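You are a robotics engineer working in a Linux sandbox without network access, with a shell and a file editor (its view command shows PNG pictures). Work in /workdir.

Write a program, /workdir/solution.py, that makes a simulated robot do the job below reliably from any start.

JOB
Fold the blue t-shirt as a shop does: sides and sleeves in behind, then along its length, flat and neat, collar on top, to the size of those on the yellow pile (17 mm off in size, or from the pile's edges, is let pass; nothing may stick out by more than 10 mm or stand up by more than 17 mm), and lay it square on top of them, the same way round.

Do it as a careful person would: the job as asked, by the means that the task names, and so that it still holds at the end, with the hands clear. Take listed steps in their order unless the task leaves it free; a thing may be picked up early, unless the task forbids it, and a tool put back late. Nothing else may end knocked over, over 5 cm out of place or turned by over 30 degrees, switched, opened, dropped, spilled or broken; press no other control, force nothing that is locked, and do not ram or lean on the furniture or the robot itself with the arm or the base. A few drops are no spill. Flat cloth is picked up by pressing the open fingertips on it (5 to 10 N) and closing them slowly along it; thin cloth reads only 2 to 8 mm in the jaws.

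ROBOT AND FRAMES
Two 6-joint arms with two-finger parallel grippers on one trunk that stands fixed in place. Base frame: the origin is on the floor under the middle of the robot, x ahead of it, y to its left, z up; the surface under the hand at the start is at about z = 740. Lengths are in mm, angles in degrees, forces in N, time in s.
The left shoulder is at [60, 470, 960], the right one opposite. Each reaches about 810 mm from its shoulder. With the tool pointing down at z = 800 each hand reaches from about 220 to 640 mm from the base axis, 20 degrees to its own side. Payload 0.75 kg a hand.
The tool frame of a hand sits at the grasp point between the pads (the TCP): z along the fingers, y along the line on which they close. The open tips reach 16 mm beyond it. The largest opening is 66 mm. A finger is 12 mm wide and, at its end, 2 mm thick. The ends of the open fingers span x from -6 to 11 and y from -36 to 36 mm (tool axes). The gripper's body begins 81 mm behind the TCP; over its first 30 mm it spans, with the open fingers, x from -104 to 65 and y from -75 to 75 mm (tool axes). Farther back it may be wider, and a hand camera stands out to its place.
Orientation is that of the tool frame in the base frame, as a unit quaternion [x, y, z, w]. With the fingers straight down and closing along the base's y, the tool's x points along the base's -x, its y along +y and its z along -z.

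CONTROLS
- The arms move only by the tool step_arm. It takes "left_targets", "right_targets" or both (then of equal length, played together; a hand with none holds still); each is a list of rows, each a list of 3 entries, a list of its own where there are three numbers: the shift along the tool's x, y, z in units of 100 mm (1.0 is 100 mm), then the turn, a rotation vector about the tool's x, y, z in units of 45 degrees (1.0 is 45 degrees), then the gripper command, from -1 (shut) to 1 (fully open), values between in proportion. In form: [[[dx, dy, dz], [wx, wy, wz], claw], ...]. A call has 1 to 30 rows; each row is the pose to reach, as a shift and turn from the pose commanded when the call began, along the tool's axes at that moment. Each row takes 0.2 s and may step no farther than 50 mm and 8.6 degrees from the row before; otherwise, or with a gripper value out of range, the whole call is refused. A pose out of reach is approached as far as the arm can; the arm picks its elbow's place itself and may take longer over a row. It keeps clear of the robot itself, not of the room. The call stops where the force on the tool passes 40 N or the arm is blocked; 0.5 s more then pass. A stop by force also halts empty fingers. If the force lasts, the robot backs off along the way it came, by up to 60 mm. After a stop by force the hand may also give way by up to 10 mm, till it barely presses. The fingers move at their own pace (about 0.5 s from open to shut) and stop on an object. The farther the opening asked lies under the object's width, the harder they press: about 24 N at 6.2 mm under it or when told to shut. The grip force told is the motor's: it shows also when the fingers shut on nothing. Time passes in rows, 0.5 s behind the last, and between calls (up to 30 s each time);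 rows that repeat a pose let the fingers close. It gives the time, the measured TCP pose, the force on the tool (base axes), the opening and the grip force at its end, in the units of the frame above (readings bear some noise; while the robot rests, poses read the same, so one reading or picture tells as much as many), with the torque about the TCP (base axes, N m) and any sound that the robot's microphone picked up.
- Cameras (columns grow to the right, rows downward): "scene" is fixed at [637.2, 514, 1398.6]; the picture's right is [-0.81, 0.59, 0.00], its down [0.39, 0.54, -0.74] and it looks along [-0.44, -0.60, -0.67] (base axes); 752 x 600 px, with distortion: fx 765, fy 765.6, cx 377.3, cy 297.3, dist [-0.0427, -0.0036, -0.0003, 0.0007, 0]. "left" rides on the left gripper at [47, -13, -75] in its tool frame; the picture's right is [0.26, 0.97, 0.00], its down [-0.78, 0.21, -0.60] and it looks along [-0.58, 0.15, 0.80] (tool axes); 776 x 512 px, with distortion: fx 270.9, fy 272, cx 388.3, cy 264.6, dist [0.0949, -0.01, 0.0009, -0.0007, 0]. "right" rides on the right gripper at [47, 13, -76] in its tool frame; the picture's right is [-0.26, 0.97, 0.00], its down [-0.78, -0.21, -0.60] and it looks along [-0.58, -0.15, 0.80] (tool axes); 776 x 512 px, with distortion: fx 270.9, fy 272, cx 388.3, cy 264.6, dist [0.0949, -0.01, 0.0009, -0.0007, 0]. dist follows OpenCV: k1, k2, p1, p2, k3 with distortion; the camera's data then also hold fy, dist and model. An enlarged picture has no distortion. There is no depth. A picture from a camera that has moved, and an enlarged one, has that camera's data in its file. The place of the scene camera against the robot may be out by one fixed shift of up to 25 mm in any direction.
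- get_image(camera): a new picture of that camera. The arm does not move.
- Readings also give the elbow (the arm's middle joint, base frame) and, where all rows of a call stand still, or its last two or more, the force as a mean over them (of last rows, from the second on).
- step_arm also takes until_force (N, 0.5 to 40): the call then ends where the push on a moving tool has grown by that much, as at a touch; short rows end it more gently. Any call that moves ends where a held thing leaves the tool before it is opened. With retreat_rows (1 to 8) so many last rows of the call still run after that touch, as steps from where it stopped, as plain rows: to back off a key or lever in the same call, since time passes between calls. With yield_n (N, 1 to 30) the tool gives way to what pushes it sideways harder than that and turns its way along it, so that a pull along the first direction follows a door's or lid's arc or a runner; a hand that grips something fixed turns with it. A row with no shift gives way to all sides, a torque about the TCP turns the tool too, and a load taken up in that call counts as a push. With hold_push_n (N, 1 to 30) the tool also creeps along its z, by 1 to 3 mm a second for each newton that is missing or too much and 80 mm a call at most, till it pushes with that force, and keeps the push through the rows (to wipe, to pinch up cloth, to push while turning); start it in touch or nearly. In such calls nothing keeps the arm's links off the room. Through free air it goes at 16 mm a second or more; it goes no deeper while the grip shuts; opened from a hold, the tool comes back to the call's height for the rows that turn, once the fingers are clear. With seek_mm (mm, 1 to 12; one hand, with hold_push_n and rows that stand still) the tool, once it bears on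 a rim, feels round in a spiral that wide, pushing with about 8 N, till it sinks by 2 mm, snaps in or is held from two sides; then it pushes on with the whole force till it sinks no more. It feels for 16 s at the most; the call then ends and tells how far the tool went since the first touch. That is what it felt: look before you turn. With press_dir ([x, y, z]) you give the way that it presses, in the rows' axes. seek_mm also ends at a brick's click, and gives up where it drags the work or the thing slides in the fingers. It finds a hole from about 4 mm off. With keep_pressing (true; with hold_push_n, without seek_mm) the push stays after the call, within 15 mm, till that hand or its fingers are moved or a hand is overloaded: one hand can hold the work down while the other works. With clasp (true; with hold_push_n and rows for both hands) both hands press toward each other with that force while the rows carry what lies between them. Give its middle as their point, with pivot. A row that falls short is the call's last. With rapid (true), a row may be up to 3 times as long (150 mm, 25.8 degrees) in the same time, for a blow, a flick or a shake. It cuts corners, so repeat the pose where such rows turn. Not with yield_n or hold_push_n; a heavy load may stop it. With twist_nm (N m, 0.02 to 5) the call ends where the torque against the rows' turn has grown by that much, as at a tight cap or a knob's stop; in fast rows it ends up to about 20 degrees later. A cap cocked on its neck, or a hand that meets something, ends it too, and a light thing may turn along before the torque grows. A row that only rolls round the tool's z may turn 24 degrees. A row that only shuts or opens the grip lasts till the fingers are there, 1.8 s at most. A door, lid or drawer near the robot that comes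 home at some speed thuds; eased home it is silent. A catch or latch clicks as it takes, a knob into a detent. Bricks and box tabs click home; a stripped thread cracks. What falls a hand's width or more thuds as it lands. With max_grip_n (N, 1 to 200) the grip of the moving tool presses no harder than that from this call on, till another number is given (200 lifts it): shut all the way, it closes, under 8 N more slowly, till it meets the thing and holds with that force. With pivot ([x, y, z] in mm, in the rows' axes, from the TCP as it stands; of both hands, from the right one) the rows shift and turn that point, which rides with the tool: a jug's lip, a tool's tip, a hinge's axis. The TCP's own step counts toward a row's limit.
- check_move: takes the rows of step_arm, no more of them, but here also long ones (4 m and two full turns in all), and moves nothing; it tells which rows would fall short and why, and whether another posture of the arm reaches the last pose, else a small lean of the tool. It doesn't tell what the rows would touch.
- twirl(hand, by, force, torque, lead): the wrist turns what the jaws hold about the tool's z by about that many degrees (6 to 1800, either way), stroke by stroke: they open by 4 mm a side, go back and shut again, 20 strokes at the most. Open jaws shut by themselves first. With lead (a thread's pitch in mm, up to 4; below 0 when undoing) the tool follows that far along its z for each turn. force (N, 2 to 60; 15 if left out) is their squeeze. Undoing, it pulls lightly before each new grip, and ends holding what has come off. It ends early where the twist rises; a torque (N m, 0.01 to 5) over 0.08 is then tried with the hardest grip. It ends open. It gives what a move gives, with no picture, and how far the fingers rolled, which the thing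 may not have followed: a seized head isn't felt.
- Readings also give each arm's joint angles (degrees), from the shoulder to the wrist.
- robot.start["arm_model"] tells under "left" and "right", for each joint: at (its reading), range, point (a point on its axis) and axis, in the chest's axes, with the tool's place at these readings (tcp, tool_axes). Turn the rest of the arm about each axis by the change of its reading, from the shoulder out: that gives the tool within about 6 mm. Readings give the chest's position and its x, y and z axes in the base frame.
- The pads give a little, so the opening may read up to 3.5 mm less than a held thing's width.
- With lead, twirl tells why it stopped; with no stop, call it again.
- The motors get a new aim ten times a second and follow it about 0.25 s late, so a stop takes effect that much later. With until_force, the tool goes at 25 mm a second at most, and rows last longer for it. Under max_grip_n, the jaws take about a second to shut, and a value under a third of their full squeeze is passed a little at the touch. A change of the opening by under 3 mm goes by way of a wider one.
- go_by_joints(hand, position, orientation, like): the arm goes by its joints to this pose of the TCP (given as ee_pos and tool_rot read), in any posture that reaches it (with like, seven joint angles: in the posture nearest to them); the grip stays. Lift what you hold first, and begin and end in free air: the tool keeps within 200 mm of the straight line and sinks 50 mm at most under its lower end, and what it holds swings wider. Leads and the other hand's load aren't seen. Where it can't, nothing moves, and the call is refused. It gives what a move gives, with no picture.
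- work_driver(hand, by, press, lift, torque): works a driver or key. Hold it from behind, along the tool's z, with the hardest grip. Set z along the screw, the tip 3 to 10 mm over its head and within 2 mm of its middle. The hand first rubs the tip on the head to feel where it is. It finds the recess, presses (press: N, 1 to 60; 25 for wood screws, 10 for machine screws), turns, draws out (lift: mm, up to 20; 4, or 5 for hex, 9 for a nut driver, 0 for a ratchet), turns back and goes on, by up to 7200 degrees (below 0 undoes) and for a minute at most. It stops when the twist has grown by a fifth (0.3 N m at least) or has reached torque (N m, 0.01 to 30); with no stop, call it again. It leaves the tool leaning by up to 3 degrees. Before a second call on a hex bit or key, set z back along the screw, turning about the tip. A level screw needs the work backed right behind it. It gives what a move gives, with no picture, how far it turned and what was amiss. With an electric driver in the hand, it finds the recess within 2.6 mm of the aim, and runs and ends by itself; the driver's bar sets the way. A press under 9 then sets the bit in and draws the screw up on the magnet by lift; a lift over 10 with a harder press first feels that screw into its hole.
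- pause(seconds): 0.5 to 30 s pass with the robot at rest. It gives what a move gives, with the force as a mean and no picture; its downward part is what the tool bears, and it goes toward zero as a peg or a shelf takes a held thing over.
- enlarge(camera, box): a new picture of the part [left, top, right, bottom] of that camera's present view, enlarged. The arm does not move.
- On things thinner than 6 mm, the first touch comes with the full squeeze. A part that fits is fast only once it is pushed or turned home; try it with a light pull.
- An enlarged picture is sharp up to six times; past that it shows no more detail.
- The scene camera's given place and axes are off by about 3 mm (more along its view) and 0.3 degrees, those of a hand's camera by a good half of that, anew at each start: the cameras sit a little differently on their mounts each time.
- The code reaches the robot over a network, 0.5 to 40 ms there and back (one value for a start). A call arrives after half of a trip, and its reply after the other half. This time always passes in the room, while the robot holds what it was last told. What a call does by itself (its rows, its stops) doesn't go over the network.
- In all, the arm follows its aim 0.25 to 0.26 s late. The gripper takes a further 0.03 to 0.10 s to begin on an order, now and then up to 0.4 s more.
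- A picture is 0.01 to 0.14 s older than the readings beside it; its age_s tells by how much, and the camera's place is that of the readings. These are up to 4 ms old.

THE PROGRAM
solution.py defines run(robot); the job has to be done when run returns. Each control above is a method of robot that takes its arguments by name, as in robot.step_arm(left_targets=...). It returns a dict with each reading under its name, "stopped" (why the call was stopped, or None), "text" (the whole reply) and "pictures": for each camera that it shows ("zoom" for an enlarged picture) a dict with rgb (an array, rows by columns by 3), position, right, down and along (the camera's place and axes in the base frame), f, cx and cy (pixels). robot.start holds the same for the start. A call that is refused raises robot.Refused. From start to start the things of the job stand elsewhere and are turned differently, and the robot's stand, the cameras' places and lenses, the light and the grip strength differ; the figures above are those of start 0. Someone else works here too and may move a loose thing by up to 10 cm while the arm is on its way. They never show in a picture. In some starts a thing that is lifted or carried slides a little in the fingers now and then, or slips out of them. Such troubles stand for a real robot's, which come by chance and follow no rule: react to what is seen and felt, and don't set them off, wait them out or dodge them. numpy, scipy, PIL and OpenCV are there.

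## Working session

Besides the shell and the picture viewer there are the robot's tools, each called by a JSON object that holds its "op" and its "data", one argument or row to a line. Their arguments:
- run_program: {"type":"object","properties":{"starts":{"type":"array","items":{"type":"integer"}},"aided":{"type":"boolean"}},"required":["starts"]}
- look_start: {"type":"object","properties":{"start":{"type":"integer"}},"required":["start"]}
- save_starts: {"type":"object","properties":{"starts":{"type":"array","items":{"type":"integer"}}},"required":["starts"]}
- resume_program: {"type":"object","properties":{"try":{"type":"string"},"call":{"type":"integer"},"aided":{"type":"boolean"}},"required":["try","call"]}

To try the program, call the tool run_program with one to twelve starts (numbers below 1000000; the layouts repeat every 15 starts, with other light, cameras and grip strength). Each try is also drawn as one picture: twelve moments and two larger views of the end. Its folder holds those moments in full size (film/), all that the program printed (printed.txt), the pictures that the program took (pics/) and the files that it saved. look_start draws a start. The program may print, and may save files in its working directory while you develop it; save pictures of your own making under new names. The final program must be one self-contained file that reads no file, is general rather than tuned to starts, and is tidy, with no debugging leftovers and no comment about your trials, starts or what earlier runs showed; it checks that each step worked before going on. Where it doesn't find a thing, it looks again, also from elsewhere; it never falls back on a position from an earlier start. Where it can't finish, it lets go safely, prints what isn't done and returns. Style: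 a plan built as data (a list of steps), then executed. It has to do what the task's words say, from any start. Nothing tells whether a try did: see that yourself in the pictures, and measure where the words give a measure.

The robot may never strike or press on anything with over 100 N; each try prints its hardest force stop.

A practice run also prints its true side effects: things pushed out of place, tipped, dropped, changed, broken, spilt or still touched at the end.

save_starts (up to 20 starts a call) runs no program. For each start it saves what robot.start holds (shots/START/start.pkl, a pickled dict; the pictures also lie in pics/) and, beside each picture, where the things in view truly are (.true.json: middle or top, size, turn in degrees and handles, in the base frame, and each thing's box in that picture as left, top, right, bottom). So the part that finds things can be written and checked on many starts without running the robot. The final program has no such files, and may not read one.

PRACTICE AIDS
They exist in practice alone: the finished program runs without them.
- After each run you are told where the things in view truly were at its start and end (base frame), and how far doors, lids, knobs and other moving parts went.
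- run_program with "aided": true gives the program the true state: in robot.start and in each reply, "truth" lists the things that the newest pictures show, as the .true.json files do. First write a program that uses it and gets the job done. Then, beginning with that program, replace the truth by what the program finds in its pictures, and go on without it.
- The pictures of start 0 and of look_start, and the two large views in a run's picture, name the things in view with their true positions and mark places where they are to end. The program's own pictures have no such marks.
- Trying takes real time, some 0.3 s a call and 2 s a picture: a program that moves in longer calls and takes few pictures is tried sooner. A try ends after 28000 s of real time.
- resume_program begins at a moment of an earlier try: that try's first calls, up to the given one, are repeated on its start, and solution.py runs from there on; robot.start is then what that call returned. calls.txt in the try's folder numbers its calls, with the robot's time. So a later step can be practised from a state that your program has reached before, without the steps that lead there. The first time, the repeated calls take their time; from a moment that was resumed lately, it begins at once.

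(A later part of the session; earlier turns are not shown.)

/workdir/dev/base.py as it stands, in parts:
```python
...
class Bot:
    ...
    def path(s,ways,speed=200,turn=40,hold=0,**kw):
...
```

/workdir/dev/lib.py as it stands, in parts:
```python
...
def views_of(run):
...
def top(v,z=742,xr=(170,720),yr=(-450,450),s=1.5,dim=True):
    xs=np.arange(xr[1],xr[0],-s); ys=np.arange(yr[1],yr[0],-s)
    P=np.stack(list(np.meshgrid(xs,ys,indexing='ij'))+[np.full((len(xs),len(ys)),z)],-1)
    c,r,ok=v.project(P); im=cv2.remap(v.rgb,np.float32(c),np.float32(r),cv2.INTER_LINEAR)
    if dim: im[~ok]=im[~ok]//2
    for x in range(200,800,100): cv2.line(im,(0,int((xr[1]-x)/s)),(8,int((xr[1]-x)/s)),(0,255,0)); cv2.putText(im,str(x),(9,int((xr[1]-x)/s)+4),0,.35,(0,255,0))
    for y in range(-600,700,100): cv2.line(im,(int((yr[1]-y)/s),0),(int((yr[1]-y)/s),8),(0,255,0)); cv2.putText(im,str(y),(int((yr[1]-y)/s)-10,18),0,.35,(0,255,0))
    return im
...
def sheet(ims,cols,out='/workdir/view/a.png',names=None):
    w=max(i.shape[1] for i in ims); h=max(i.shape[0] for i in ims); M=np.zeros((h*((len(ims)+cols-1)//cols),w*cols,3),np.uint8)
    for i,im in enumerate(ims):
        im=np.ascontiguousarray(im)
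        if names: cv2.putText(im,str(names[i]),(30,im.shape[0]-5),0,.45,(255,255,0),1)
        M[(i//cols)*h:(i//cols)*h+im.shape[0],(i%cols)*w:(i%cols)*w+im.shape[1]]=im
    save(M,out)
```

```bash
cd /workdir; cat src/c_vision.py src/d_skills.py
```

```text
# ---------------------------------------------------------------- seeing

class View:
    """A hand camera's picture with the camera's true pose."""

    def __init__(self, hand, picture, joints, zero):
        self.hand, self.joints, self.rgb = hand, joints, picture["rgb"]
        self.lens = np.array([[picture["f"], 0, picture["cx"]], [0, picture["fy"], picture["cy"]], [0, 0, 1]])
        self.dist = np.array(picture["dist"], float)
        point, axes = forward(hand, joints)
        self.mount = (axes.T @ (picture["position"] - point),
                      axes.T @ np.column_stack([picture["right"], picture["down"], picture["along"]]))
        self.locate(zero)
        self.red, self.green, self.blue = np.log(cv2.GaussianBlur(np.float32(self.rgb), (0, 0), 1) + 6).transpose(2, 0, 1)

    def locate(self, zero):
        point, axes = forward(self.hand, self.joints + zero)
        self.position, self.axes = point + axes @ self.mount[0], axes @ self.mount[1]

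    def sight(self, pixels):
        """Pixels as (x, y, 1) in the camera's axes."""
        flat = cv2.undistortPointsIter(np.reshape(pixels, (-1, 1, 2)).astype(float), self.lens, self.dist,
                                       None, None, (3, 30, 1e-7)).reshape(-1, 2)
        return np.column_stack([flat, np.ones(len(flat))])

    def rays(self, pixels):
        rays = self.sight(pixels) @ self.axes.T
        return rays / np.linalg.norm(rays, axis=1, keepdims=True)

    def unhidden(self, x, y):
        """Whether the open fingers leave this line of sight free."""
        x = x * SIDE[self.hand]
        one = (y > -0.37 - 0.06 * x) & (x < -0.28) & (x < -0.396 - 0.58 * y)
        two = (x > 0.265 + 0.22 * y) & (y > -0.3375 + 0.45 * x)
        return ~(one | two)

    def project(self, points):
        """Columns and rows of points, and whether the picture shows them."""
        local = (points - self.position) @ self.axes
        depth = np.maximum(local[..., 2], 1e-3)
        x, y = np.clip(local[..., 0] / depth, -3, 3), np.clip(local[..., 1] / depth, -3, 3)
        k1, k2, p1, p2, _ = self.dist
        r2 = x * x + y * y
        gain = 1 + k1 * r2 + k2 * r2 * r2
        column = (x * gain + 2 * p1 * x * y + p2 * (r2 + 2 * x * x)) * self.lens[0, 0] + self.lens[0, 2]
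        row = (y * gain + p1 * (r2 + 2 * y * y) + 2 * p2 * x * y) * self.lens[1, 1] + self.lens[1, 2]
        rows, columns = self.rgb.shape[:2]
        inside = (column > 1) & (column < columns - 2) & (row > 1) & (row < rows - 2) & (r2 < 3.5)
        return column, row, inside & self.unhidden(x, y)

    def sample(self, layer, points):
        column, row, shown = self.project(points)
        return ndimage.map_coordinates(np.float32(layer), [row, column], order=1), shown

    def cloth(self):
        return grown(self.blue - self.red > 0.55, self.blue - self.red > 0.25)

    def yellow(self):
        return (np.minimum(self.red, self.green) - self.blue > 0.6) & (self.red - self.green < 0.45)

    def straight_edges(self):
        """For each straight edge of the room, the normal of its plane through the camera, scaled by its length."""
        grey = np.log(cv2.GaussianBlur(np.float32(self.rgb).mean(2), (0, 0), 1) / 12 + 1) * 80
        finder = cv2.createLineSegmentDetector(cv2.LSD_REFINE_STD, 0.8, 0.6, 1.0)
        found = finder.detect(np.uint8(np.clip(grey, 0, 255)))[0]
        if found is None:
            return np.zeros((0, 3))
        ends = found.reshape(-1, 2, 2)
        first, last = self.sight(ends[:, 0]), self.sight(ends[:, 1])
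        keep = (np.linalg.norm(ends[:, 0] - ends[:, 1], axis=1) > 25) & self.unhidden(*((first + last) / 2).T[:2])
        first, last = (p / np.linalg.norm(p, axis=1, keepdims=True) for p in (first, last))
        return np.cross(first, last)[keep]


def grown(seed, within, least=30):
    labels, count = ndimage.label(within)
    good = np.bincount(labels[seed & within], minlength=count + 1) > least
    return good[labels]


def joint_zeros(views):
    """The joints' zero errors that make the room's edges level, upright and square to the robot."""
    edges = [view.straight_edges() for view in views]
    size = np.linalg.norm(np.vstack(edges), axis=1)

    def slants(zero):
        normals, levers = [], []
        for view, found in zip(views, edges):
            view.locate(zero)
            normals.append(found @ view.axes.T)
            levers.append(np.cross(joint_axes(view.joints + zero)[None], normals[-1][:, None]))
        return np.vstack(normals) / size[:, None], np.radians(np.vstack(levers)) / size[:, None, None]

    normals, levers = slants(np.zeros(6))
    wrists = np.array(list(itertools.product(np.arange(-9, 9.1, 1.5), repeat=3)))
    slant = np.abs(normals + np.einsum("gj,njk->gnk", wrists, levers[:, 3:])).min(2)
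    zero = np.r_[0, 0, 0, wrists[(np.exp(-(slant / 0.02) ** 2) @ size).argmax()]]
    prior = np.diag(1 / np.array([0.5, 0.5, 0.5, 3, 3, 3]) ** 2)
    for _ in range(12):
        normals, levers = slants(zero)
        each, axis = np.arange(len(size)), np.abs(normals).argmin(1)
        slant, lever = normals[each, axis], levers[each, :, axis]
        weight = np.exp(-(slant / 0.015) ** 2) / (0.008 ** 2 + (0.002 / size) ** 2)
        zero = zero - np.linalg.solve((lever.T * weight) @ lever + prior, (lever.T * weight) @ slant + prior @ zero)
    slants(zero)
    return zero


CELL = 2.0
GRID = np.stack(np.meshgrid(np.arange(170, 760, CELL), np.arange(-640, 580, CELL), indexing="ij"), -1)


def from_above(views, layer, z):
    """A layer of the pictures as a map of the level z; near and steep views count most. Unseen cells are NaN."""
    points = np.dstack([GRID, np.full(GRID.shape[:2], z)])
    total, weights = np.zeros(GRID.shape[:2]), np.zeros(GRID.shape[:2])
    for view in views:
        value, shown = view.sample(layer(view), points)
        distance = np.linalg.norm(points - view.position, axis=-1)
        weight = shown * ((view.position[2] - z) / distance) ** 8 / distance ** 2
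        total, weights = total + weight * value, weights + weight
    return total / np.where(weights > 0, weights, np.nan)


def largest(mask, least=400):
    labels, _ = ndimage.label(ndimage.binary_opening(mask, iterations=1))
    sizes = np.bincount(labels.ravel(), minlength=2)[1:]
    return ndimage.binary_fill_holes(labels == 1 + sizes.argmax()) if sizes.max() >= least else None


def shirt_map(views, z=TABLE + 6):
    mask = largest(from_above(views, View.cloth, z) > 0.5)
    if mask is None:
        raise Setback("the blue shirt is not in sight")
    return mask


def print_area(views, mask):
    """Square millimetres of the boat print that show on the shirt."""
    printed = from_above(views, lambda view: view.red - view.blue > 0.7, TABLE + 6) > 0.5
    near = ndimage.binary_erosion(ndimage.binary_closing(mask, iterations=16), iterations=2)
    return (printed & near).sum() * CELL ** 2


def outermost(points, direction, depth=6):
    """The tip of an outline in a direction."""
    reach = points @ direction
    middle = points[reach > reach.max() - depth].mean(0)
    return middle + (reach.max() - middle @ direction) * direction


def free_lane(views):
    """The y of the middle of the widest stretch of bare table."""
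    warmth = from_above(views, lambda view: view.red - view.blue, TABLE + 15)
    bright = from_above(views, lambda view: view.green, TABLE + 15)
    table = np.nanmedian(warmth[bright > np.nanpercentile(bright, 70)])
    things = ndimage.binary_opening(warmth > table + 0.33, iterations=2) & (GRID[..., 0] > 250) & (GRID[..., 0] < 610)
    ys = np.r_[GRID[0, 0, 1], GRID[0, things.sum(0) > 4, 1]]
    widest = np.diff(ys).argmax()
    log('lane', ys[widest], ys[widest + 1])  #dbg
    return max((ys[widest] + ys[widest + 1]) / 2, ys[widest + 1] - 260)


def hanging_cloth(views, holder):
    """Points under the holding hand that are cloth in all the views."""
    across, down = np.arange(-130, 131, 4.0), np.arange(-600, -100, 4.0)
    points = holder + np.stack(np.meshgrid(across, across, down, indexing="ij"), -1).reshape(-1, 3)
    points = points[points[:, 2] > TABLE + 40]
    for view in views:
        value, shown = view.sample(view.cloth(), points)
        points = points[shown & (value > 0.5)]
    if len(points) < 30:
        raise Setback("no cloth is seen hanging from the hand")
    return points


def lowest(points):
    bottom = np.sort(points[:, 2])[3]
    return at(np.median(points[points[:, 2] < bottom + 13], axis=0), bottom)


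# ---------------------------------------------------------------- skills

def mirrored(hand, x, y, z):
    return np.array([x, SIDE[hand] * y, z], float)


def rest_pose(hand):
    return mirrored(hand, 330, 300, 1100), tool()


def overlook(arms, lane):
    """Pictures of the table round the lane from both hands."""
    views = []
    for x, lean in ((385, 10), (290, 0)):
        points = {hand: mirrored(hand, x, max(SIDE[hand] * lane + 170, 130), 1180) for hand in HANDS}
        arms.swing({hand: (point, leaned(hand, point, tool(-20 * SIDE[hand], lean))) for hand, point in points.items()},
                   jaws=OPEN)
        views += [arms.look(hand) for hand in HANDS]
    return views


def fingertips(arms, hand):
    point, axes = arms.pose(hand)
    return point + FINGERTIP * axes[:, 2]


def shut(arms, hands, rows=5):
    """Close the jaws slowly; whether each hand has got cloth."""
    arms.play({hand: [(arms.sent[hand] + arms.zero[hand], arms.jaws[hand] * max(0.0, 1 - row / rows))
                      for row in range(1, rows + 2)] for hand in hands})
    return all(arms.holds(hand) for hand in hands)


def pinch(arms, grips, refine=None, press=True):
    """Pinch flat cloth. grips: {hand: (spot for the fingertips, tool axes, opening)}.

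    refine(hand, view, spot) gives a better spot from a close look.
    """
    spots = {hand: np.array(grip[0], float) for hand, grip in grips.items()}
    arms.swing({hand: (spot - FINGERTIP * axes[:, 2] + 75 * UP, axes) for hand, (spot, axes, _) in grips.items()},
               jaws=OPEN)
    arms.shift({hand: -35 * UP for hand in grips}, 120)
    if refine:
        spots = {hand: at(refine(hand, arms.look(hand), spot[:2]), spot[2]) for hand, spot in spots.items()}
    misses = {hand: spots[hand] + 40 * UP - fingertips(arms, hand) for hand in grips}
    arms.shift({hand: miss + 15 * UP for hand, miss in misses.items()}, jaws={h: g[2] for h, g in grips.items()})
    arms.shift({hand: -51 * UP for hand in grips}, 120)
    for _ in range(9 if press else 0):
        loose = [hand for hand in grips if arms.lift_force(hand) < 5 or fingertips(arms, hand)[2] > spots[hand][2] + 20]
        if not loose:
            break
        arms.shift({hand: -4 * UP for hand in loose})
    log('pinch miss', {h: fingertips(arms, h) - spots[h] for h in grips})  #dbg
    return shut(arms, list(grips))


def let_go(arms, hands, opening=28):
    """Open a little and draw the fingers straight back, then up."""
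    arms.shift({hand: 2 * UP for hand in hands}, 5, jaws=opening, ease=False)
    back = {hand: -35 * arms.aim(hand)[1][:, 2] for hand in hands}
    arms.trace([arms.shifted(back), arms.shifted({hand: 2 * back[hand] + 40 * UP for hand in hands})], 150)


def check_hold(arms, hands=HANDS):
    if not all(arms.holds(hand) for hand in hands):
        raise Setback("the cloth slipped out of the fingers")


def abreast(x, y, z, spacing, yaw, least=0):
    """Poses of both hands side by side, turned towards each other by yaw."""
    points = {hand: np.array([x, y + SIDE[hand] * spacing / 2, z]) for hand in HANDS}
    return {hand: (point, leaned(hand, point, tool(-yaw * SIDE[hand]), least)) for hand, point in points.items()}


def level_pose(hand, point, lean=80):
    return point, tool(bearing(hand, point), lean)


def hang(arms, holder):
    """Hold the shirt up high by one hand, the other out of its way."""
    free = OTHER[holder]
    arms.swing({holder: level_pose(holder, mirrored(holder, 420, 20, 1390), 86),
                free: level_pose(free, mirrored(free, 400, 290, 1020), 70)},
               jaws={holder: SHUT, free: OPEN}, rest=4)
    check_hold(arms, [holder])


def grab_lowest(arms, holder):
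    """Take the hanging shirt's lowest tip with the free hand; gives the length of cloth between the hands."""
    hand = OTHER[holder]

    def before(target):
        point, axes = level_pose(hand, target)
        return point - 140 * axes[:, 2] - 10 * UP, axes

    arms.swing({hand: before(at(arms.place(holder), 925))}, jaws=OPEN)
    for _ in range(3):
        top, front = arms.place(holder), arms.look(hand)
        points = hanging_cloth([front], top)
        tip = lowest(points[np.abs((points - top)[:, :2] @ heading(bearing(hand, top))) < 12])
        if tip[2] < 955 or top[2] < 1180:
            break
        arms.swing({holder: level_pose(holder, at(top, max(1170, top[2] + 915 - tip[2])))}, 150, rest=2)
    aside = at(tip + mirrored(hand, 10, 240, 0), max(tip[2], 850) + 65)
    arms.swing({hand: (aside, tool(bearing(hand, aside) - 38 * SIDE[hand], 78))})
    side = arms.look(hand)
    tip = lowest(hanging_cloth([front, side], top))
    log('tip', tip)  #dbg
    if tip[2] < 845:
        raise Setback("the tip hangs too low to be taken")
    arms.swing({hand: before(tip + 16 * UP)}, jaws=OPEN)
    tip = lowest(hanging_cloth([side, arms.look(hand)], top))
    log('tip', tip)  #dbg
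    axes = arms.aim(hand)[1]
    target = tip + 16 * UP + 6 * axes[:, 2] + arms.aim(hand)[0] - arms.place(hand)
    arms.trace([{hand: (target - 70 * axes[:, 2], axes)}, {hand: (target, axes)}], 130)
    if shut(arms, [hand], 3):
        return length(arms.place(hand) - top)
    arms.shift({hand: -110 * axes[:, 2]}, jaws=OPEN)
    return None


def closer_tip(outward, inside, radius=36):
    """A refine for pinch: the spot so far inside the tip of the cloth that points outward."""
    def refine(hand, view, spot):
        direction = heading(outward[hand])
        span = np.arange(-radius, radius + 1.0)
        offsets = np.stack(np.meshgrid(span, span), -1).reshape(-1, 2)
        points = spot + inside * direction + offsets[np.linalg.norm(offsets, axis=1) < radius]
        value, _ = view.sample(view.cloth(), np.column_stack([points, np.full(len(points), TABLE + 5)]))
        if (value > 0.5).sum() < 40:
            return spot
        log('closer', hand, outermost(points[value > 0.5], direction) - inside * direction - spot)  #dbg
        return outermost(points[value > 0.5], direction) - inside * direction
    return refine
```

```bash
cd /workdir; cat src/e_steps.py src/f_plan.py; cat dev/x3.py; cat build.py; cat dev/sl.sh; cat dev/lib.py
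```

```text
# ---------------------------------------------------------------- steps

class Job:
    """What the steps hand on to one another."""

    def __init__(self, robot):
        self.arms = Arms(robot)
        self.lane = 0.0
        self.first_pinch = None
        self.holder = None
        self.held_by_tip = False
        self.hem_hand = None
        self.span = None

    @property
    def middle(self):
        """The part of the lane where both hands reach the far corners."""
        return float(np.clip(self.lane, -170, 60))


def calibrate(job):
    arms, views = job.arms, {hand: [] for hand in HANDS}
    for hand in HANDS:
        arms.take_aim(hand)
    for x, y, z, yaw, lean in ((330, 300, 1100, 0, 0), (420, 340, 1130, 65, 45), (400, 300, 1000, 20, 15),
                               (330, 260, 970, -65, 15), (330, 280, 1100, -95, 30)):
        arms.swing({hand: (mirrored(hand, x, y, z), tool(SIDE[hand] * yaw, lean)) for hand in HANDS}, jaws=OPEN)
        for hand in HANDS:
            views[hand].append(arms.look(hand))
    for hand in HANDS:
        arms.zero[hand] = joint_zeros(views[hand])
    job.lane = free_lane(views["left"] + views["right"])
    log('zero', arms.zero, 'lane', job.lane)  #dbg


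def lift(job, hand):
    """Raise one hand with its cloth towards the middle of the lane."""
    arms = job.arms
    above = at((arms.place(hand)[:2] + (440, job.middle / 2)) / 2, 1080)
    arms.trace([arms.shifted({hand: 70 * UP}), {hand: (above, leaned(hand, above, tool(bearing(hand, above)), 30))}])


def pick_up(job):
    arms = job.arms
    if job.first_pinch:
        (hand, spot), heights, job.first_pinch = job.first_pinch, [TABLE], None
    else:
        views = overlook(arms, job.lane)
        depth = ndimage.distance_transform_edt(shirt_map(views, TABLE + 25))
        inner = GRID[depth > 0.6 * depth.max()]
        spot = inner[np.linalg.norm(inner - (400, 0), axis=1).argmin()]
        hand, heights = "left" if spot[1] > 0 else "right", [TABLE + 25, TABLE]
    arms.swing({OTHER[hand]: rest_pose(OTHER[hand])})
    for z in heights:
        if pinch(arms, {hand: (at(spot, z), pinch_axes(hand, at(spot, z)), 50)}, press=z == TABLE):
            break
    check_hold(arms, [hand])
    lift(job, hand)
    job.holder, job.held_by_tip, job.hem_hand = hand, False, None


def take_diagonal(job):
    """From tip to lowest tip, until the hands hold a hem corner and the opposite sleeve."""
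    arms = job.arms
    for _ in range(7):
        hang(arms, job.holder)
        span = grab_lowest(arms, job.holder)
        log('span', span)  #dbg
        if span is None:
            continue
        points = {hand: np.array([470, job.middle / 2 + SIDE[hand] * max(span - 50, 240) / 2, 1230]) for hand in HANDS}
        arms.swing({hand: (point, leaned(hand, point, tool(bearing(hand, point)), 40)) for hand, point in points.items()})
        check_hold(arms)
        if job.held_by_tip and span > 440:
            job.span = span
            return
        arms.shift({job.holder: 20 * UP}, 40, jaws=OPEN)
        job.holder, job.held_by_tip, job.hem_hand = OTHER[job.holder], True, None
    raise Setback("the shirt does not hang out to its full length")


def take_sleeves(job):
    """Lay the loose sleeve on the table and change the hem corner for it: it lies on that corner's side."""
    arms = job.arms

    def station(x, z):
        return abreast(x, job.middle, z, job.span - 10, 50 if x > 450 else 70, 15 if x > 450 else 0)

    arms.trace([station(520, 1140)], rest=3)
    arms.trace([station(515, 1080), station(400, 920), station(325, 860), station(285, 835)], 160)
    check_hold(arms)
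    hand = job.hem_hand or job.holder
    let_go(arms, [hand])
    point = np.array([400, job.middle + SIDE[hand] * 200, 1150])
    arms.swing({hand: (point, leaned(hand, point, tool(-25 * SIDE[hand], 12)))}, jaws=OPEN)
    view = arms.look(hand)
    points = GRID[shirt_map([view])]
    points = points[SIDE[hand] * (points[:, 1] - job.middle) > -170]
    tip = outermost(points, heading(0), 12)
    log('far tip', hand, tip - (0, job.middle))  #dbg
    if SIDE[hand] * (tip[1] - job.middle) < 0:
        job.holder = job.hem_hand = OTHER[hand]
        lift(job, job.holder)
        return take_diagonal
    tip = outermost(points, heading(15 * SIDE[hand]))
    outward = angle_of(tip - points[np.linalg.norm(points - tip, axis=1) < 50].mean(0))
    spot = at(tip - 14 * heading(outward), TABLE)
    pinch(arms, {hand: (spot, pinch_axes(hand, spot, outward, 1.5), 44)})
    check_hold(arms)
    arms.shift({hand: 80 * UP for hand in HANDS})


def lay_by_sleeves(job):
    """Spread the hem out, away from the robot."""
    arms = job.arms

    def station(x, z):
        return abreast(x, job.middle, z, 400, 50 if x > 450 else 70, 15 if x > 450 else 0)

    arms.trace([station(430, 1100), station(515, 1170)], rest=4)
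    arms.trace([station(510, 1100), station(380, 935), station(315, 870), station(280, 825)], 160)
    check_hold(arms)
    let_go(arms, HANDS)


def take_hem(job):
    """Pinch both hem corners, provided that the front lies down; else begin again with the hands changed over."""
    arms = job.arms
    views = overlook(arms, job.middle)
    mask = shirt_map(views)
    points = GRID[mask]
    points = points[points[:, 0] > points[:, 0].max() - 130]
    corners = {hand: outermost(points, heading(40 * SIDE[hand])) for hand in HANDS}
    across, middle = corners["left"] - corners["right"], (corners["left"] + corners["right"]) / 2
    ahead = angle_of(across) - 90
    log('hem', corners, length(across), ahead, 'print', print_area(views, mask))  #dbg
    if not 270 < length(across) < 350 or abs(ahead) > 30:
        raise Setback("the hem does not lie spread out")
    if print_area(views, mask) > 250:
        hand = "left" if middle[1] > 0 else "right"
        job.first_pinch = hand, middle - 70 * heading(ahead) - 100 * heading(ahead + 90 * SIDE[hand])
        return pick_up
    outward = {hand: ahead + 45 * SIDE[hand] for hand in HANDS}
    spots = {hand: at(corners[hand] - 6 * heading(outward[hand]), TABLE) for hand in HANDS}
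    pinch(arms, {hand: (spots[hand], pinch_axes(hand, spots[hand], outward[hand]), 34) for hand in HANDS},
          closer_tip(outward, 6))
    check_hold(arms)
    job.span = length(fingertips(arms, "left") - fingertips(arms, "right"))
    arms.shift({hand: 70 * UP for hand in HANDS})


def lay_by_hem(job):
    """Lay the shirt front up with its collar away; a pleat across it keeps both ends within reach."""
    arms = job.arms

    def station(x, z):
        return abreast(x, job.middle, z, job.span + 6, 55 if x > 500 else 75)

    arms.trace([station(440, 1000), station(450, 1230)])
    arms.trace([station(590, 1230)], 120, rest=4)
    arms.trace([station(x, z) for x, z in ((580, 1195), (520, 1130), (385, 975), (375, 935), (405, 890), (365, 842),
                                           (285, 772))], 140)
    check_hold(arms)
    let_go(arms, HANDS)
    overlook(arms, job.middle)


# ---------------------------------------------------------------- plan

PLAN = [
    ("find the joints' errors and the free part of the table", calibrate),
    ("pick the shirt up", pick_up),
    ("hold it by a hem corner and the opposite sleeve", take_diagonal),
    ("hold it by both sleeves", take_sleeves),
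    ("spread the hem out", lay_by_sleeves),
    ("hold it by both hem corners", take_hem),
    ("lay it flat, front up", lay_by_hem),
]
MOST_STEPS = 70


def recover(job):
    """After a setback: the step to go on with."""
    arms = job.arms
    holding = [hand for hand in HANDS if arms.holds(hand)]
    free = [hand for hand in HANDS if hand not in holding[:1]]
    let_go(arms, free, OPEN)
    arms.swing({hand: rest_pose(hand) for hand in free})
    if not holding:
        return pick_up
    job.holder, job.held_by_tip, job.hem_hand = holding[0], False, None
    lift(job, job.holder)
    return take_diagonal


def run(robot):
    job = Job(robot)
    actions = [action for _, action in PLAN]
    index = 0
    if 'RESUME' in globals(): index = RESUME(job, actions)  #dbg
    for _ in range(MOST_STEPS):
        name, action = PLAN[index]
        log('=====', action.__name__, 'call', robot._n, 't', job.arms.reading.get('time'))  #dbg
        pickle.dump(({k: v for k, v in vars(job).items() if k != 'arms'}, {k: getattr(job.arms, k) for k in ('zero', 'sent', 'jaws', 'reading')}, action.__name__), open('state_%d.pkl' % robot._n, 'wb'))  #dbg
        if action.__name__ in globals().get('STOP_AT', ()): return  #dbg
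        try:
            again = action(job)
        except Setback as setback:
            print(f"{name}: {setback}")
            log('SETBACK', setback)  #dbg
            job.setbacks = getattr(job, 'setbacks', 0) + 1  #dbg
            if job.setbacks > globals().get('SETBACKS', 0): return  #dbg
            again = recover(job)
        index = actions.index(again) if again else index + 1
        if index == len(PLAN):
            log('===== end call', robot._n)  #dbg
            return
SETBACKS=2
"python3 build.py [--final] extra.py ...: joins src/*.py (and the extras) into solution.py"
import sys,glob,re
final='--final' in sys.argv; extra=[a for a in sys.argv[1:] if not a.startswith('--')]
t=''.join(open(f).read() for f in sorted(glob.glob('/workdir/src/*.py'))+extra)
if final: t=''.join(l for l in t.splitlines(True) if not l.rstrip().endswith('#dbg'))
open('/workdir/solution.py','w').write(t.rstrip()+'\n')
#!/bin/bash
# short log
grep -v "^  look" runs/$1/log.txt | sed -n "/===== ${2:-pick_up}/,\$p" | grep -v "${3:-^  t=}" | sed "s/'//g; s/\.0\b//g; s/own_corners: //; s/array//g" | uniq | cut -c1-190
import sys,os,glob,json,re,numpy as np,cv2,runpy
from PIL import Image
sys.path.insert(0,'/workdir/dev')
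from util import load,save
_c=os.getcwd(); os.chdir('/tmp')
exec(''.join(open(f).read() for f in sorted(glob.glob('/workdir/src/*.py'))))
os.chdir(_c)
def log(*a): print(*a)
def views_of(run):
    "views of a try, from its log"
    L=[(m.group(1),int(m.group(2)),json.loads(m.group(3))) for m in re.finditer(r'look (\w+) (\d+) (.*)',open(run+'/log.txt').read())]
    fs=sorted(f for f in glob.glob(run+'/pics/*.png') if re.search(r'\d_(left|right).png',f))[-len(L):]
    V=[]
    for f,(h,n,(q,z)) in zip(fs,L):
        assert h in f,(f,h)
        v=View(h,load(f),np.array(q),np.array(z)); v.n=n; v.f=f; V.append(v)
    return V
def top(v,z=742,xr=(170,720),yr=(-450,450),s=1.5,dim=True):
    xs=np.arange(xr[1],xr[0],-s); ys=np.arange(yr[1],yr[0],-s)
    P=np.stack(list(np.meshgrid(xs,ys,indexing='ij'))+[np.full((len(xs),len(ys)),z)],-1)
    c,r,ok=v.project(P); im=cv2.remap(v.rgb,np.float32(c),np.float32(r),cv2.INTER_LINEAR)
    if dim: im[~ok]=im[~ok]//2
    for x in range(200,800,100): cv2.line(im,(0,int((xr[1]-x)/s)),(8,int((xr[1]-x)/s)),(0,255,0)); cv2.putText(im,str(x),(9,int((xr[1]-x)/s)+4),0,.35,(0,255,0))
    for y in range(-600,700,100): cv2.line(im,(int((yr[1]-y)/s),0),(int((yr[1]-y)/s),8),(0,255,0)); cv2.putText(im,str(y),(int((yr[1]-y)/s)-10,18),0,.35,(0,255,0))
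    return im
def raw(v,k=.5): return cv2.resize(v.rgb[::-1,::-1],None,fx=k,fy=k,interpolation=cv2.INTER_AREA)
def sheet(ims,cols,out='/workdir/view/a.png',names=None):
    w=max(i.shape[1] for i in ims); h=max(i.shape[0] for i in ims); M=np.zeros((h*((len(ims)+cols-1)//cols),w*cols,3),np.uint8)
    for i,im in enumerate(ims):
        im=np.ascontiguousarray(im)
        if names: cv2.putText(im,str(names[i]),(30,im.shape[0]-5),0,.45,(255,255,0),1)
        M[(i//cols)*h:(i//cols)*h+im.shape[0],(i%cols)*w:(i%cols)*w+im.shape[1]]=im
    save(M,out)
```

{"op": "run_program", "data": {
  "starts": [7,1],
  "aided": true
}}

```text
start 7: the program ran to its end; ended at 202 s after 114 calls; force stops 0; side effects: none; picture: runs/034_start7/film.png
truly, at the start (base frame, mm): blue t-shirt middle [423.0, 50.0, 768.0], its own corners (two of the hem, then the upper outer ends) [[493.0, 16.0, 742.0], [396.0, 16.0, 741.0], [459.0, 129.0, 741.0], [460.0, 83.0, 777.0]], the middle of its top edge [447.0, 87.0, 769.0], 22% lying open; folded yellow t-shirt middle [399.0, 338.0, 771.0], turned -90.0 degrees; folded yellow t-shirt middle [409.0, 341.0, 750.0], turned -93.0 degrees; red tape gun middle [539.0, -306.0, 769.0], turned 10.0 degrees
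truly, at the end (base frame, mm): blue t-shirt middle [448.0, 28.0, 749.0], its own corners (two of the hem, then the upper outer ends) [[280.0, -126.0, 759.0], [284.0, 155.0, 755.0], [539.0, 217.0, 748.0], [572.0, -141.0, 770.0]], the middle of its top edge [605.0, 46.0, 742.0], 71% lying open; folded yellow t-shirt middle [399.0, 338.0, 771.0], turned -90.0 degrees
truly, parts that move: brown carton left wall turns from 90 (shut) to 0 (open) degrees: 2 at the start, 2 to 2 on the way, 2 at the end; brown carton left bottom flap turns from 90 (shut) to 0 (open) degrees: 0 at the start, 0 to 0 on the way, 0 at the end; brown carton left top flap turns from 90 (shut) to 0 (open) degrees: 0 at the start, 0 to 0 on the way, 0 at the end; brown carton front bottom flap turns from 90 (shut) to 0 (open) degrees: 0 at the start, 0 to 0 on the way, 0 at the end; brown carton front top flap turns from 90 (shut) to 0 (open) degrees: 0 at the start, 0 to 0 on the way, 0 at the end; brown carton back top flap turns from 90 (shut) to 0 (open) degrees: 0 at the start, 0 to 0 on the way, 0 at the end; brown carton back wall turns from 90 (shut) to 0 (open) degrees: 178 at the start, 178 to 178 on the way, 178 at the end; light switch rocker turns from -7 (shut) to 7 (open) degrees: 7 at the start, 7 to 7 on the way, 7 at the end

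start 1: the program crashed; ended at 155 s after 97 calls; force stops 0; side effects: none; picture: runs/034_start1/film.png
truly, at the start (base frame, mm): blue t-shirt middle [435.0, 90.0, 768.0], its own corners (two of the hem, then the upper outer ends) [[467.0, 19.0, 742.0], [394.0, 80.0, 741.0], [513.0, 127.0, 741.0], [485.0, 91.0, 777.0]], the middle of its top edge [477.0, 102.0, 769.0], 22% lying open; folded yellow t-shirt middle [396.0, 341.0, 771.0], turned -99.0 degrees; folded yellow t-shirt middle [406.0, 338.0, 750.0], turned -102.0 degrees; red tape gun middle [589.0, -256.0, 769.0], turned 10.0 degrees; brown carton left bottom flap middle [305.0, -405.0, 749.0], turned to 0.0 degrees (shut 90.0, open 0.0); brown carton left wall middle [395.0, -405.0, 749.0], turned to 2.0 degrees (shut 90.0, open 0.0); brown carton left top flap middle [485.0, -405.0, 749.0], turned to 0.0 degrees (shut 90.0, open 0.0)
truly, at the end (base frame, mm): blue t-shirt middle [283.0, 53.0, 758.0], its own corners (two of the hem, then the upper outer ends) [[454.0, 91.0, 742.0], [292.0, 42.0, 744.0], [300.0, -68.0, 747.0], [292.0, 243.0, 749.0]], the middle of its top edge [252.0, 0.0, 766.0], 34% lying open
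truly, parts that move: brown carton left bottom flap turns from 90 (shut) to 0 (open) degrees: 0 at the start, 0 to 0 on the way, 0 at the end; brown carton left wall turns from 90 (shut) to 0 (open) degrees: 2 at the start, 2 to 2 on the way, 2 at the end; brown carton left top flap turns from 90 (shut) to 0 (open) degrees: 0 at the start, 0 to 0 on the way, 0 at the end; brown carton front bottom flap turns from 90 (shut) to 0 (open) degrees: 0 at the start, 0 to 0 on the way, 0 at the end; brown carton front top flap turns from 90 (shut) to 0 (open) degrees: 0 at the start, 0 to 0 on the way, 0 at the end; brown carton back wall turns from 90 (shut) to 0 (open) degrees: 178 at the start, 178 to 178 on the way, 178 at the end; brown carton back top flap turns from 90 (shut) to 0 (open) degrees: 0 at the start, 0 to 0 on the way, 0 at the end; brown carton back bottom flap turns from 90 (shut) to 0 (open) degrees: 0 at the start, 0 to 0 on the way, 0 at the end
hold it by both hem corners: the hem does not lie spread out
Traceback (most recent call last):
  File "solution.py", line 803, in run
    again = action(job)
  File "solution.py", line 734, in take_hem
    raise Setback("the hem does not lie spread out")
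<run_path>.Setback: the hem does not lie spread out

During handling of the above exception, another exception occurred:

Traceback (most recent call last):
  File "solution.py", line 809, in run
    again = recover(job)
  File "solution.py", line 783, in recover
    let_go(arms, free, OPEN)
    ~~~~~~^^^^^^^^^^^^^^^^^^
  File "solution.py", line 520, in let_go
    arms.trace([arms.shifted(back), arms.shifted({hand: 2 * back[hand] + 40 * UP for hand in hands})], 150)
    ~~~~~~~~~~^^^^^^^^^^^^^^^^^^^^^^^^^^^^^^^^^^^^^^^^^^^^^^^^^^^^^^^^^^^^^^^^^^^^^^^^^^^^^^^^^^^^^^^^^^^^^
  File "solution.py", line 256, in trace
    self.follow(paths, speed, **how)
    ~~~~~~~~~~~^^^^^^^^^^^^^^^^^^^^^
  File "solution.py", line 239, in follow
    self.play(tracks)
    ~~~~~~~~~^^^^^^^^
  File "solution.py", line 215, in play
    raise Setback("a move was cut short")
<run_path>.Setback: a move was cut short
```

View /workdir/runs/034_start7/film.png

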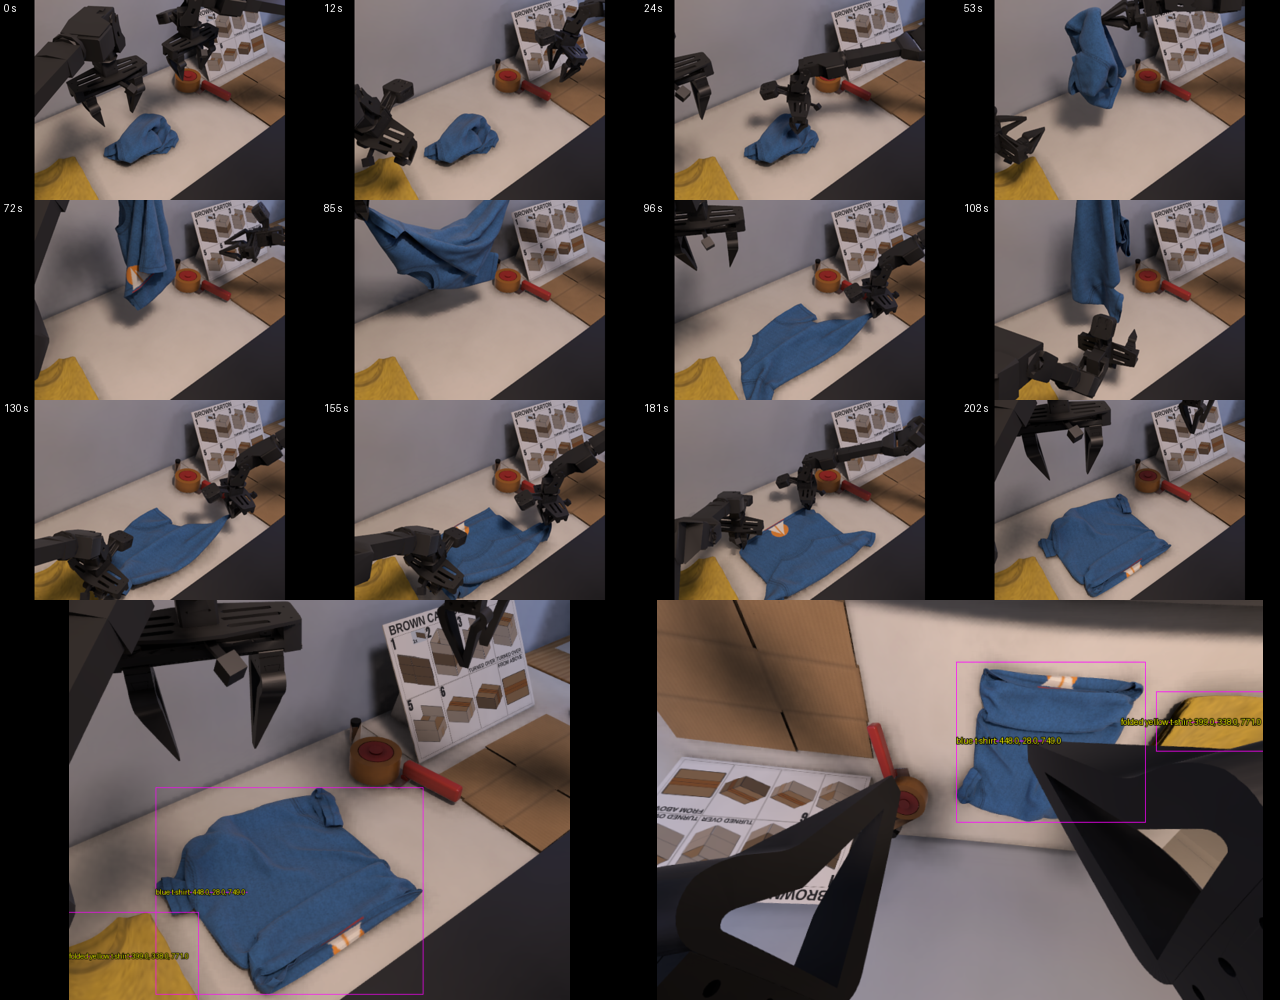

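```bash
cd /workdir; dev/sl.sh 034_start7; echo; dev/sl.sh 034_start1 | tail -32
```

```text
===== pick_up call 18 t 14.2
  truth {[[493, 16, 742], [396, 16, 741], [459, 129, 741], [460, 83, 777]], neck: [447, 87, 769], lies_open: 0.22, top_z: 819}
pinch miss {right: ([-0.2, -0.2,  2.1])}
===== take_diagonal call 31 t 42.6
  truth {[[534, 28, 1211], [485, 0, 1118], [425, 20, 1087], [418, 92, 1186]], neck: [435, 58, 1182], lies_open: 0.13, top_z: 1387}
  truth {[[534, 29, 1012], [485, -2, 922], [425, 15, 891], [415, 90, 989]], neck: [434, 55, 985], lies_open: 0.13, top_z: 1192}
  truth {[[534, 29, 1012], [485, 0, 922], [425, 18, 891], [417, 92, 989]], neck: [435, 57, 985], lies_open: 0.13, top_z: 1192}
tip [420.5   3.7 888.6]
  truth {[[534, 27, 1012], [484, -2, 922], [425, 17, 891], [418, 92, 989]], neck: [435, 57, 985], lies_open: 0.13, top_z: 1192}
tip [420.5  11.7 888.6]
span 273.4670801926993
  truth {[[436, 34, 883], [400, 37, 1047], [431, 18, 1373], [449, -2, 928]], neck: [509, 27, 1172], lies_open: 0.1, top_z: 1394}
  truth {[[434, 33, 883], [398, 36, 1047], [431, 18, 1373], [447, -3, 928]], neck: [509, 27, 1172], lies_open: 0.1, top_z: 1394}
tip [437.2  29.4 888. ]
  truth {[[432, 30, 882], [401, 36, 1047], [431, 18, 1373], [447, -5, 928]], neck: [507, 28, 1172], lies_open: 0.1, top_z: 1393}
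tip [437.2  25.4 888. ]
span 487.0356612500076
===== take_sleeves call 54 t 85.2
  truth {[[282, -242, 825], [431, -38, 742], [269, 257, 750], [542, -112, 741]], neck: [474, 135, 742], lies_open: 0.59, top_z: 836}
far tip left [540.  -72.7]
===== take_diagonal call 61 t 99
  truth {[[425, -7, 1366], [393, -27, 1107], [360, 28, 885], [392, -45, 1062]], neck: [502, 36, 962], lies_open: 0.11, top_z: 1391}
  truth {[[425, -7, 1367], [397, -25, 1107], [368, 27, 884], [397, -44, 1062]], neck: [509, 39, 964], lies_open: 0.11, top_z: 1391}
tip [387.3 -82.8 879.5]
  truth {[[425, -7, 1367], [398, -24, 1107], [369, 26, 884], [398, -42, 1062]], neck: [513, 39, 965], lies_open: 0.11, top_z: 1391}
tip [391.3   9.2 887.5]
span 480.44580815477957
===== take_sleeves call 71 t 124.6
  truth {[[272, -239, 745], [414, -14, 742], [284, 265, 850], [529, -83, 741]], neck: [443, 156, 744], lies_open: 0.58, top_z: 859}
far tip right [534.  -59.4]
pinch miss {right: ([0.7, 1.1, 5.3])}
===== lay_by_sleeves call 84 t 146.8
===== take_hem call 88 t 157.8
  truth {[[502, -137, 742], [484, 158, 751], [261, 243, 747], [277, -220, 744]], neck: [363, 17, 747], lies_open: 0.62, top_z: 779}
hem {left: ([487.1, 153. ]), right: ([ 502.2, -142.1])} 295.5384264317689 2.9216546434326744 print 108
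  truth {[[502, -137, 742], [484, 158, 751], [261, 243, 747], [277, -220, 744]], neck: [363, 17, 747], lies_open: 0.62, top_z: 779}
closer left [0.1 3.8]
  truth {[[502, -137, 742], [484, 158, 751], [261, 243, 747], [277, -220, 744]], neck: [363, 17, 747], lies_open: 0.62, top_z: 779}
closer right [ 2.5 -1.5]
pinch miss {left: ([-1.4,  0.3,  0.2]), right: ([ 0.4, -0. ,  3.7])}
===== lay_by_hem call 104 t 182.7
  truth {[[280, -126, 759], [284, 155, 755], [539, 217, 748], [572, -141, 770]], neck: [605, 46, 742], lies_open: 0.71, top_z: 778}
===== end call 115

===== take_sleeves call 71 t 107.9
  truth {[[281, 257, 742], [448, 34, 752], [274, -215, 780], [486, 41, 742]], neck: [335, -169, 742], lies_open: 0.43, top_z: 867}
far tip left [502.   26.5]
pinch miss {left: ([ 0.1, -3.2,  5.3])}
===== lay_by_sleeves call 84 t 134.5
===== take_hem call 88 t 147.3
  truth {[[454, 91, 742], [292, 42, 744], [300, -68, 747], [292, 243, 749]], neck: [252, 0, 766], lies_open: 0.34, top_z: 797}
hem {left: ([475.6, 108.4]), right: ([471.3,  64. ])} 44.652975850780386 -5.456644378647383 print 0
SETBACK the hem does not lie spread out
STOP time: 153.8
left_ee_pos: [279, 194.1, 1207.1]
left_tool_rot: [0.195, 0.979, -0.017, -0.051]
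left_ft_force: [-4.3, 4.8, -4.8]
left_ft_torque: [-0.08, 0.01, -0.02]
left_width: 63.8
left_grip_force: 0.1
left_joint angles: [48.7, 9.9, 0, 47.8, 6.2, 125.7, 29.6]
left_elbow: [133.1, 387.2, 1245.1]
left hand out of reach, approached as far as the arm can: row 3 (row 3: joint 5 at its end (1 is at the shoulder); short by 24 mm and 1 degrees)
right_ee_pos: [285.5, -149.1, 1224]
right_tool_rot: [-0.186, 0.982, 0.038, 0.023]
right_ft_force: [-3.6, -5.8, -6.8]
right_ft_torque: [0, -0.05, 0.02]
right_width: 64
right_grip_force: 0.1
right_joint angles: [54.2, 17.5, 0, 32.1, 1.7, 125.5, 33.8]
right_elbow: [145.8, -351.2, 1227.9]
right hand out of reach, approached as far as the arm can: row 3 (row 3: joint 5 at its end (1 is at the shoulder); short by 4 mm and 0 degrees)
left joints allow a turn about the tools z of: [200, -140]
right joints allow a turn about the tools z of: [140, -200]
chest position: [-0.1, 0.1, 959.9]
chest axes: [[1, 0, 0], [0, 1, 0], [0, 0, 1]]
```

View /workdir/runs/034_start1/film.png

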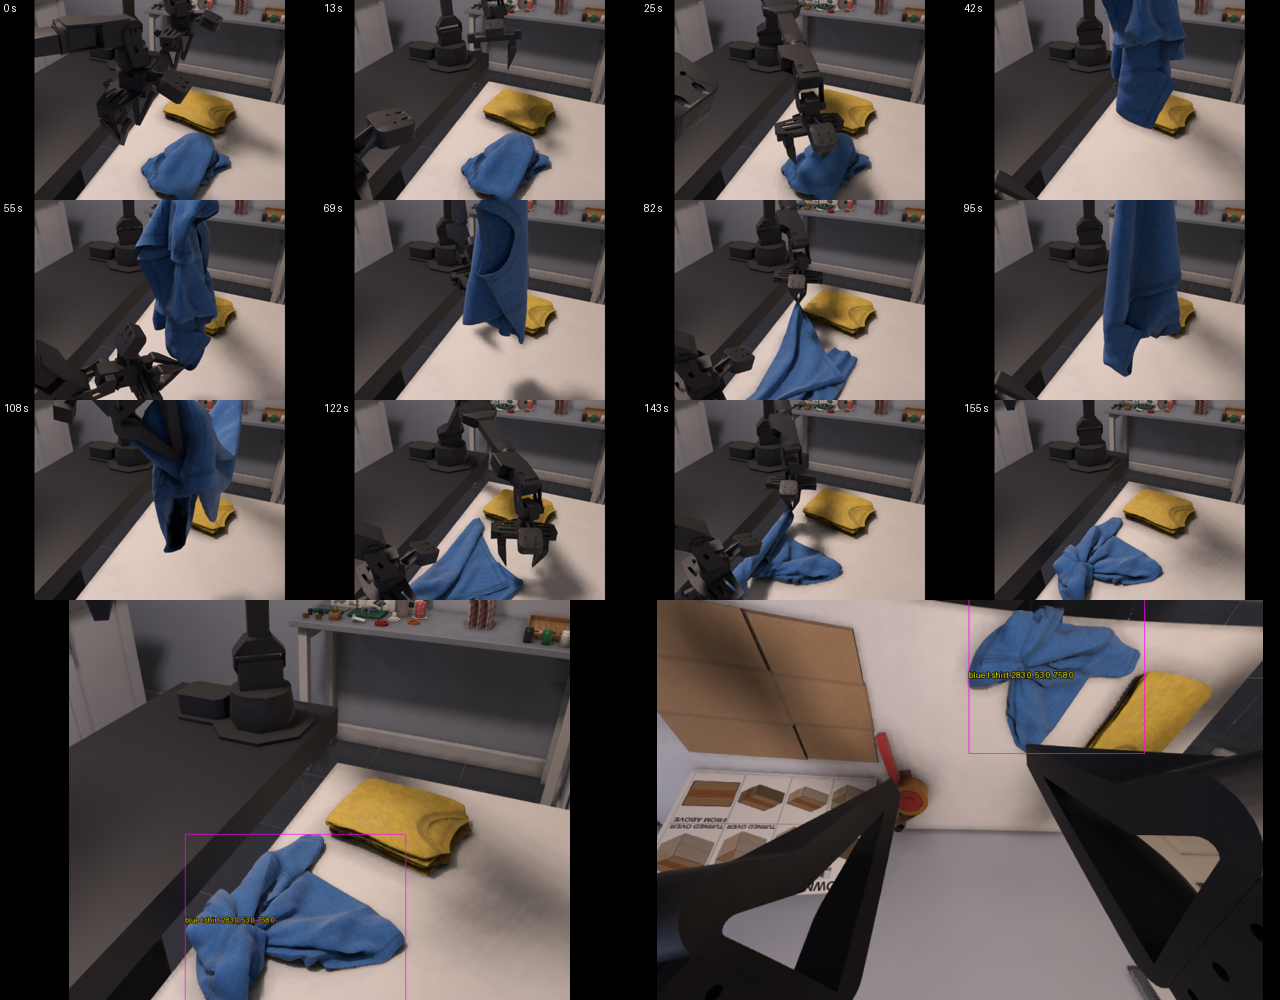

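```bash
cd /workdir; dev/sl.sh 034_start1 | head -32; cat > /tmp/a.py <<'E'
import sys; sys.path.insert(0,'/workdir/dev')
from lib import *
V=views_of('/workdir/runs/034_start7')
print([(v.n,v.hand[0]) for v in V])
a=[v for v in V if 88<=v.n<=94][:4]+V[-4:]
sheet([top(v,746,(200,680),(-300,300),1.9) for v in a],4,names=[v.n for v in a])
E
python3 /tmp/a.py
```

```text
===== pick_up call 18 t 14.8
  truth {[[467, 19, 742], [394, 80, 741], [513, 127, 741], [485, 91, 777]], neck: [477, 102, 769], lies_open: 0.22, top_z: 819}
pinch miss {left: ([-2.6, -0.5,  3.2])}
===== take_diagonal call 31 t 38.2
  truth {[[456, -104, 1284], [404, -44, 1143], [452, -47, 1004], [462, 0, 1110]], neck: [419, -4, 1069], lies_open: 0.1, top_z: 1376}
  truth {[[460, -110, 1156], [405, -46, 1017], [451, -50, 878], [463, -4, 985]], neck: [419, -6, 945], lies_open: 0.1, top_z: 1251}
  truth {[[460, -109, 1156], [404, -45, 1017], [449, -48, 878], [462, -2, 985]], neck: [418, -5, 945], lies_open: 0.1, top_z: 1251}
tip [451.7 -40.8 879.9]
  truth {[[460, -109, 1156], [404, -45, 1017], [448, -48, 878], [461, -2, 985]], neck: [417, -5, 945], lies_open: 0.1, top_z: 1251}
tip [445.7 -48.8 879.9]
span 351.1082132397196
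  truth {[[430, 74, 888], [450, 95, 1054], [441, 5, 1357], [472, 11, 919]], neck: [416, -60, 1160], lies_open: 0.1, top_z: 1383}
  truth {[[430, 71, 889], [447, 93, 1055], [439, 6, 1358], [474, 9, 921]], neck: [414, -59, 1161], lies_open: 0.1, top_z: 1384}
tip [437.8  72.5 894.3]
  truth {[[427, 72, 889], [445, 94, 1056], [439, 5, 1359], [472, 10, 921]], neck: [415, -59, 1162], lies_open: 0.1, top_z: 1385}
tip [437.8  68.5 894.3]
span 471.47780329661305
===== take_sleeves call 54 t 76.5
  truth {[[269, 266, 822], [483, 64, 756], [299, -234, 745], [496, 139, 741]], neck: [421, -104, 742], lies_open: 0.47, top_z: 837}
far tip right [506.   94.9]
===== take_diagonal call 61 t 91.5
  truth {[[415, 2, 1360], [428, 44, 1123], [432, -98, 911], [372, -23, 1072]], neck: [492, -10, 979], lies_open: 0.1, top_z: 1391}
  truth {[[415, 2, 1361], [434, 41, 1122], [438, -93, 912], [375, -19, 1072]], neck: [489, -19, 979], lies_open: 0.1, top_z: 1392}
tip [424.5 -33.3 932.2]
  truth {[[414, 1, 1361], [433, 45, 1123], [442, -92, 912], [376, -21, 1072]], neck: [490, -13, 979], lies_open: 0.1, top_z: 1392}
tip [432.5 -37.3 928.2]
span 440.47972779115645
===== take_sleeves call 71 t 107.9
  truth {[[281, 257, 742], [448, 34, 752], [274, -215, 780], [486, 41, 742]], neck: [335, -169, 742], lies_open: 0.43, top_z: 867}
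far tip left [502.   26.5]
pinch miss {left: ([ 0.1, -3.2,  5.3])}
===== lay_by_sleeves call 84 t 134.5
[(5, 'l'), (6, 'r'), (8, 'l'), (9, 'r'), (11, 'l'), (12, 'r'), (14, 'l'), (15, 'r'), (17, 'l'), (18, 'r'), (20, 'l'), (21, 'r'), (23, 'l'), (24, 'r'), (34, 'l'), (36, 'l'), (38, 'l'), (40, 'l'), (47, 'r'), (49, 'r'), (51, 'r'), (60, 'l'), (64, 'l'), (66, 'l'), (68, 'l'), (77, 'r'), (90, 'l'), (91, 'r'), (93, 'l'), (94, 'r'), (97, 'l'), (98, 'r'), (111, 'l'), (112, 'r'), (114, 'l'), (115, 'r')]
```

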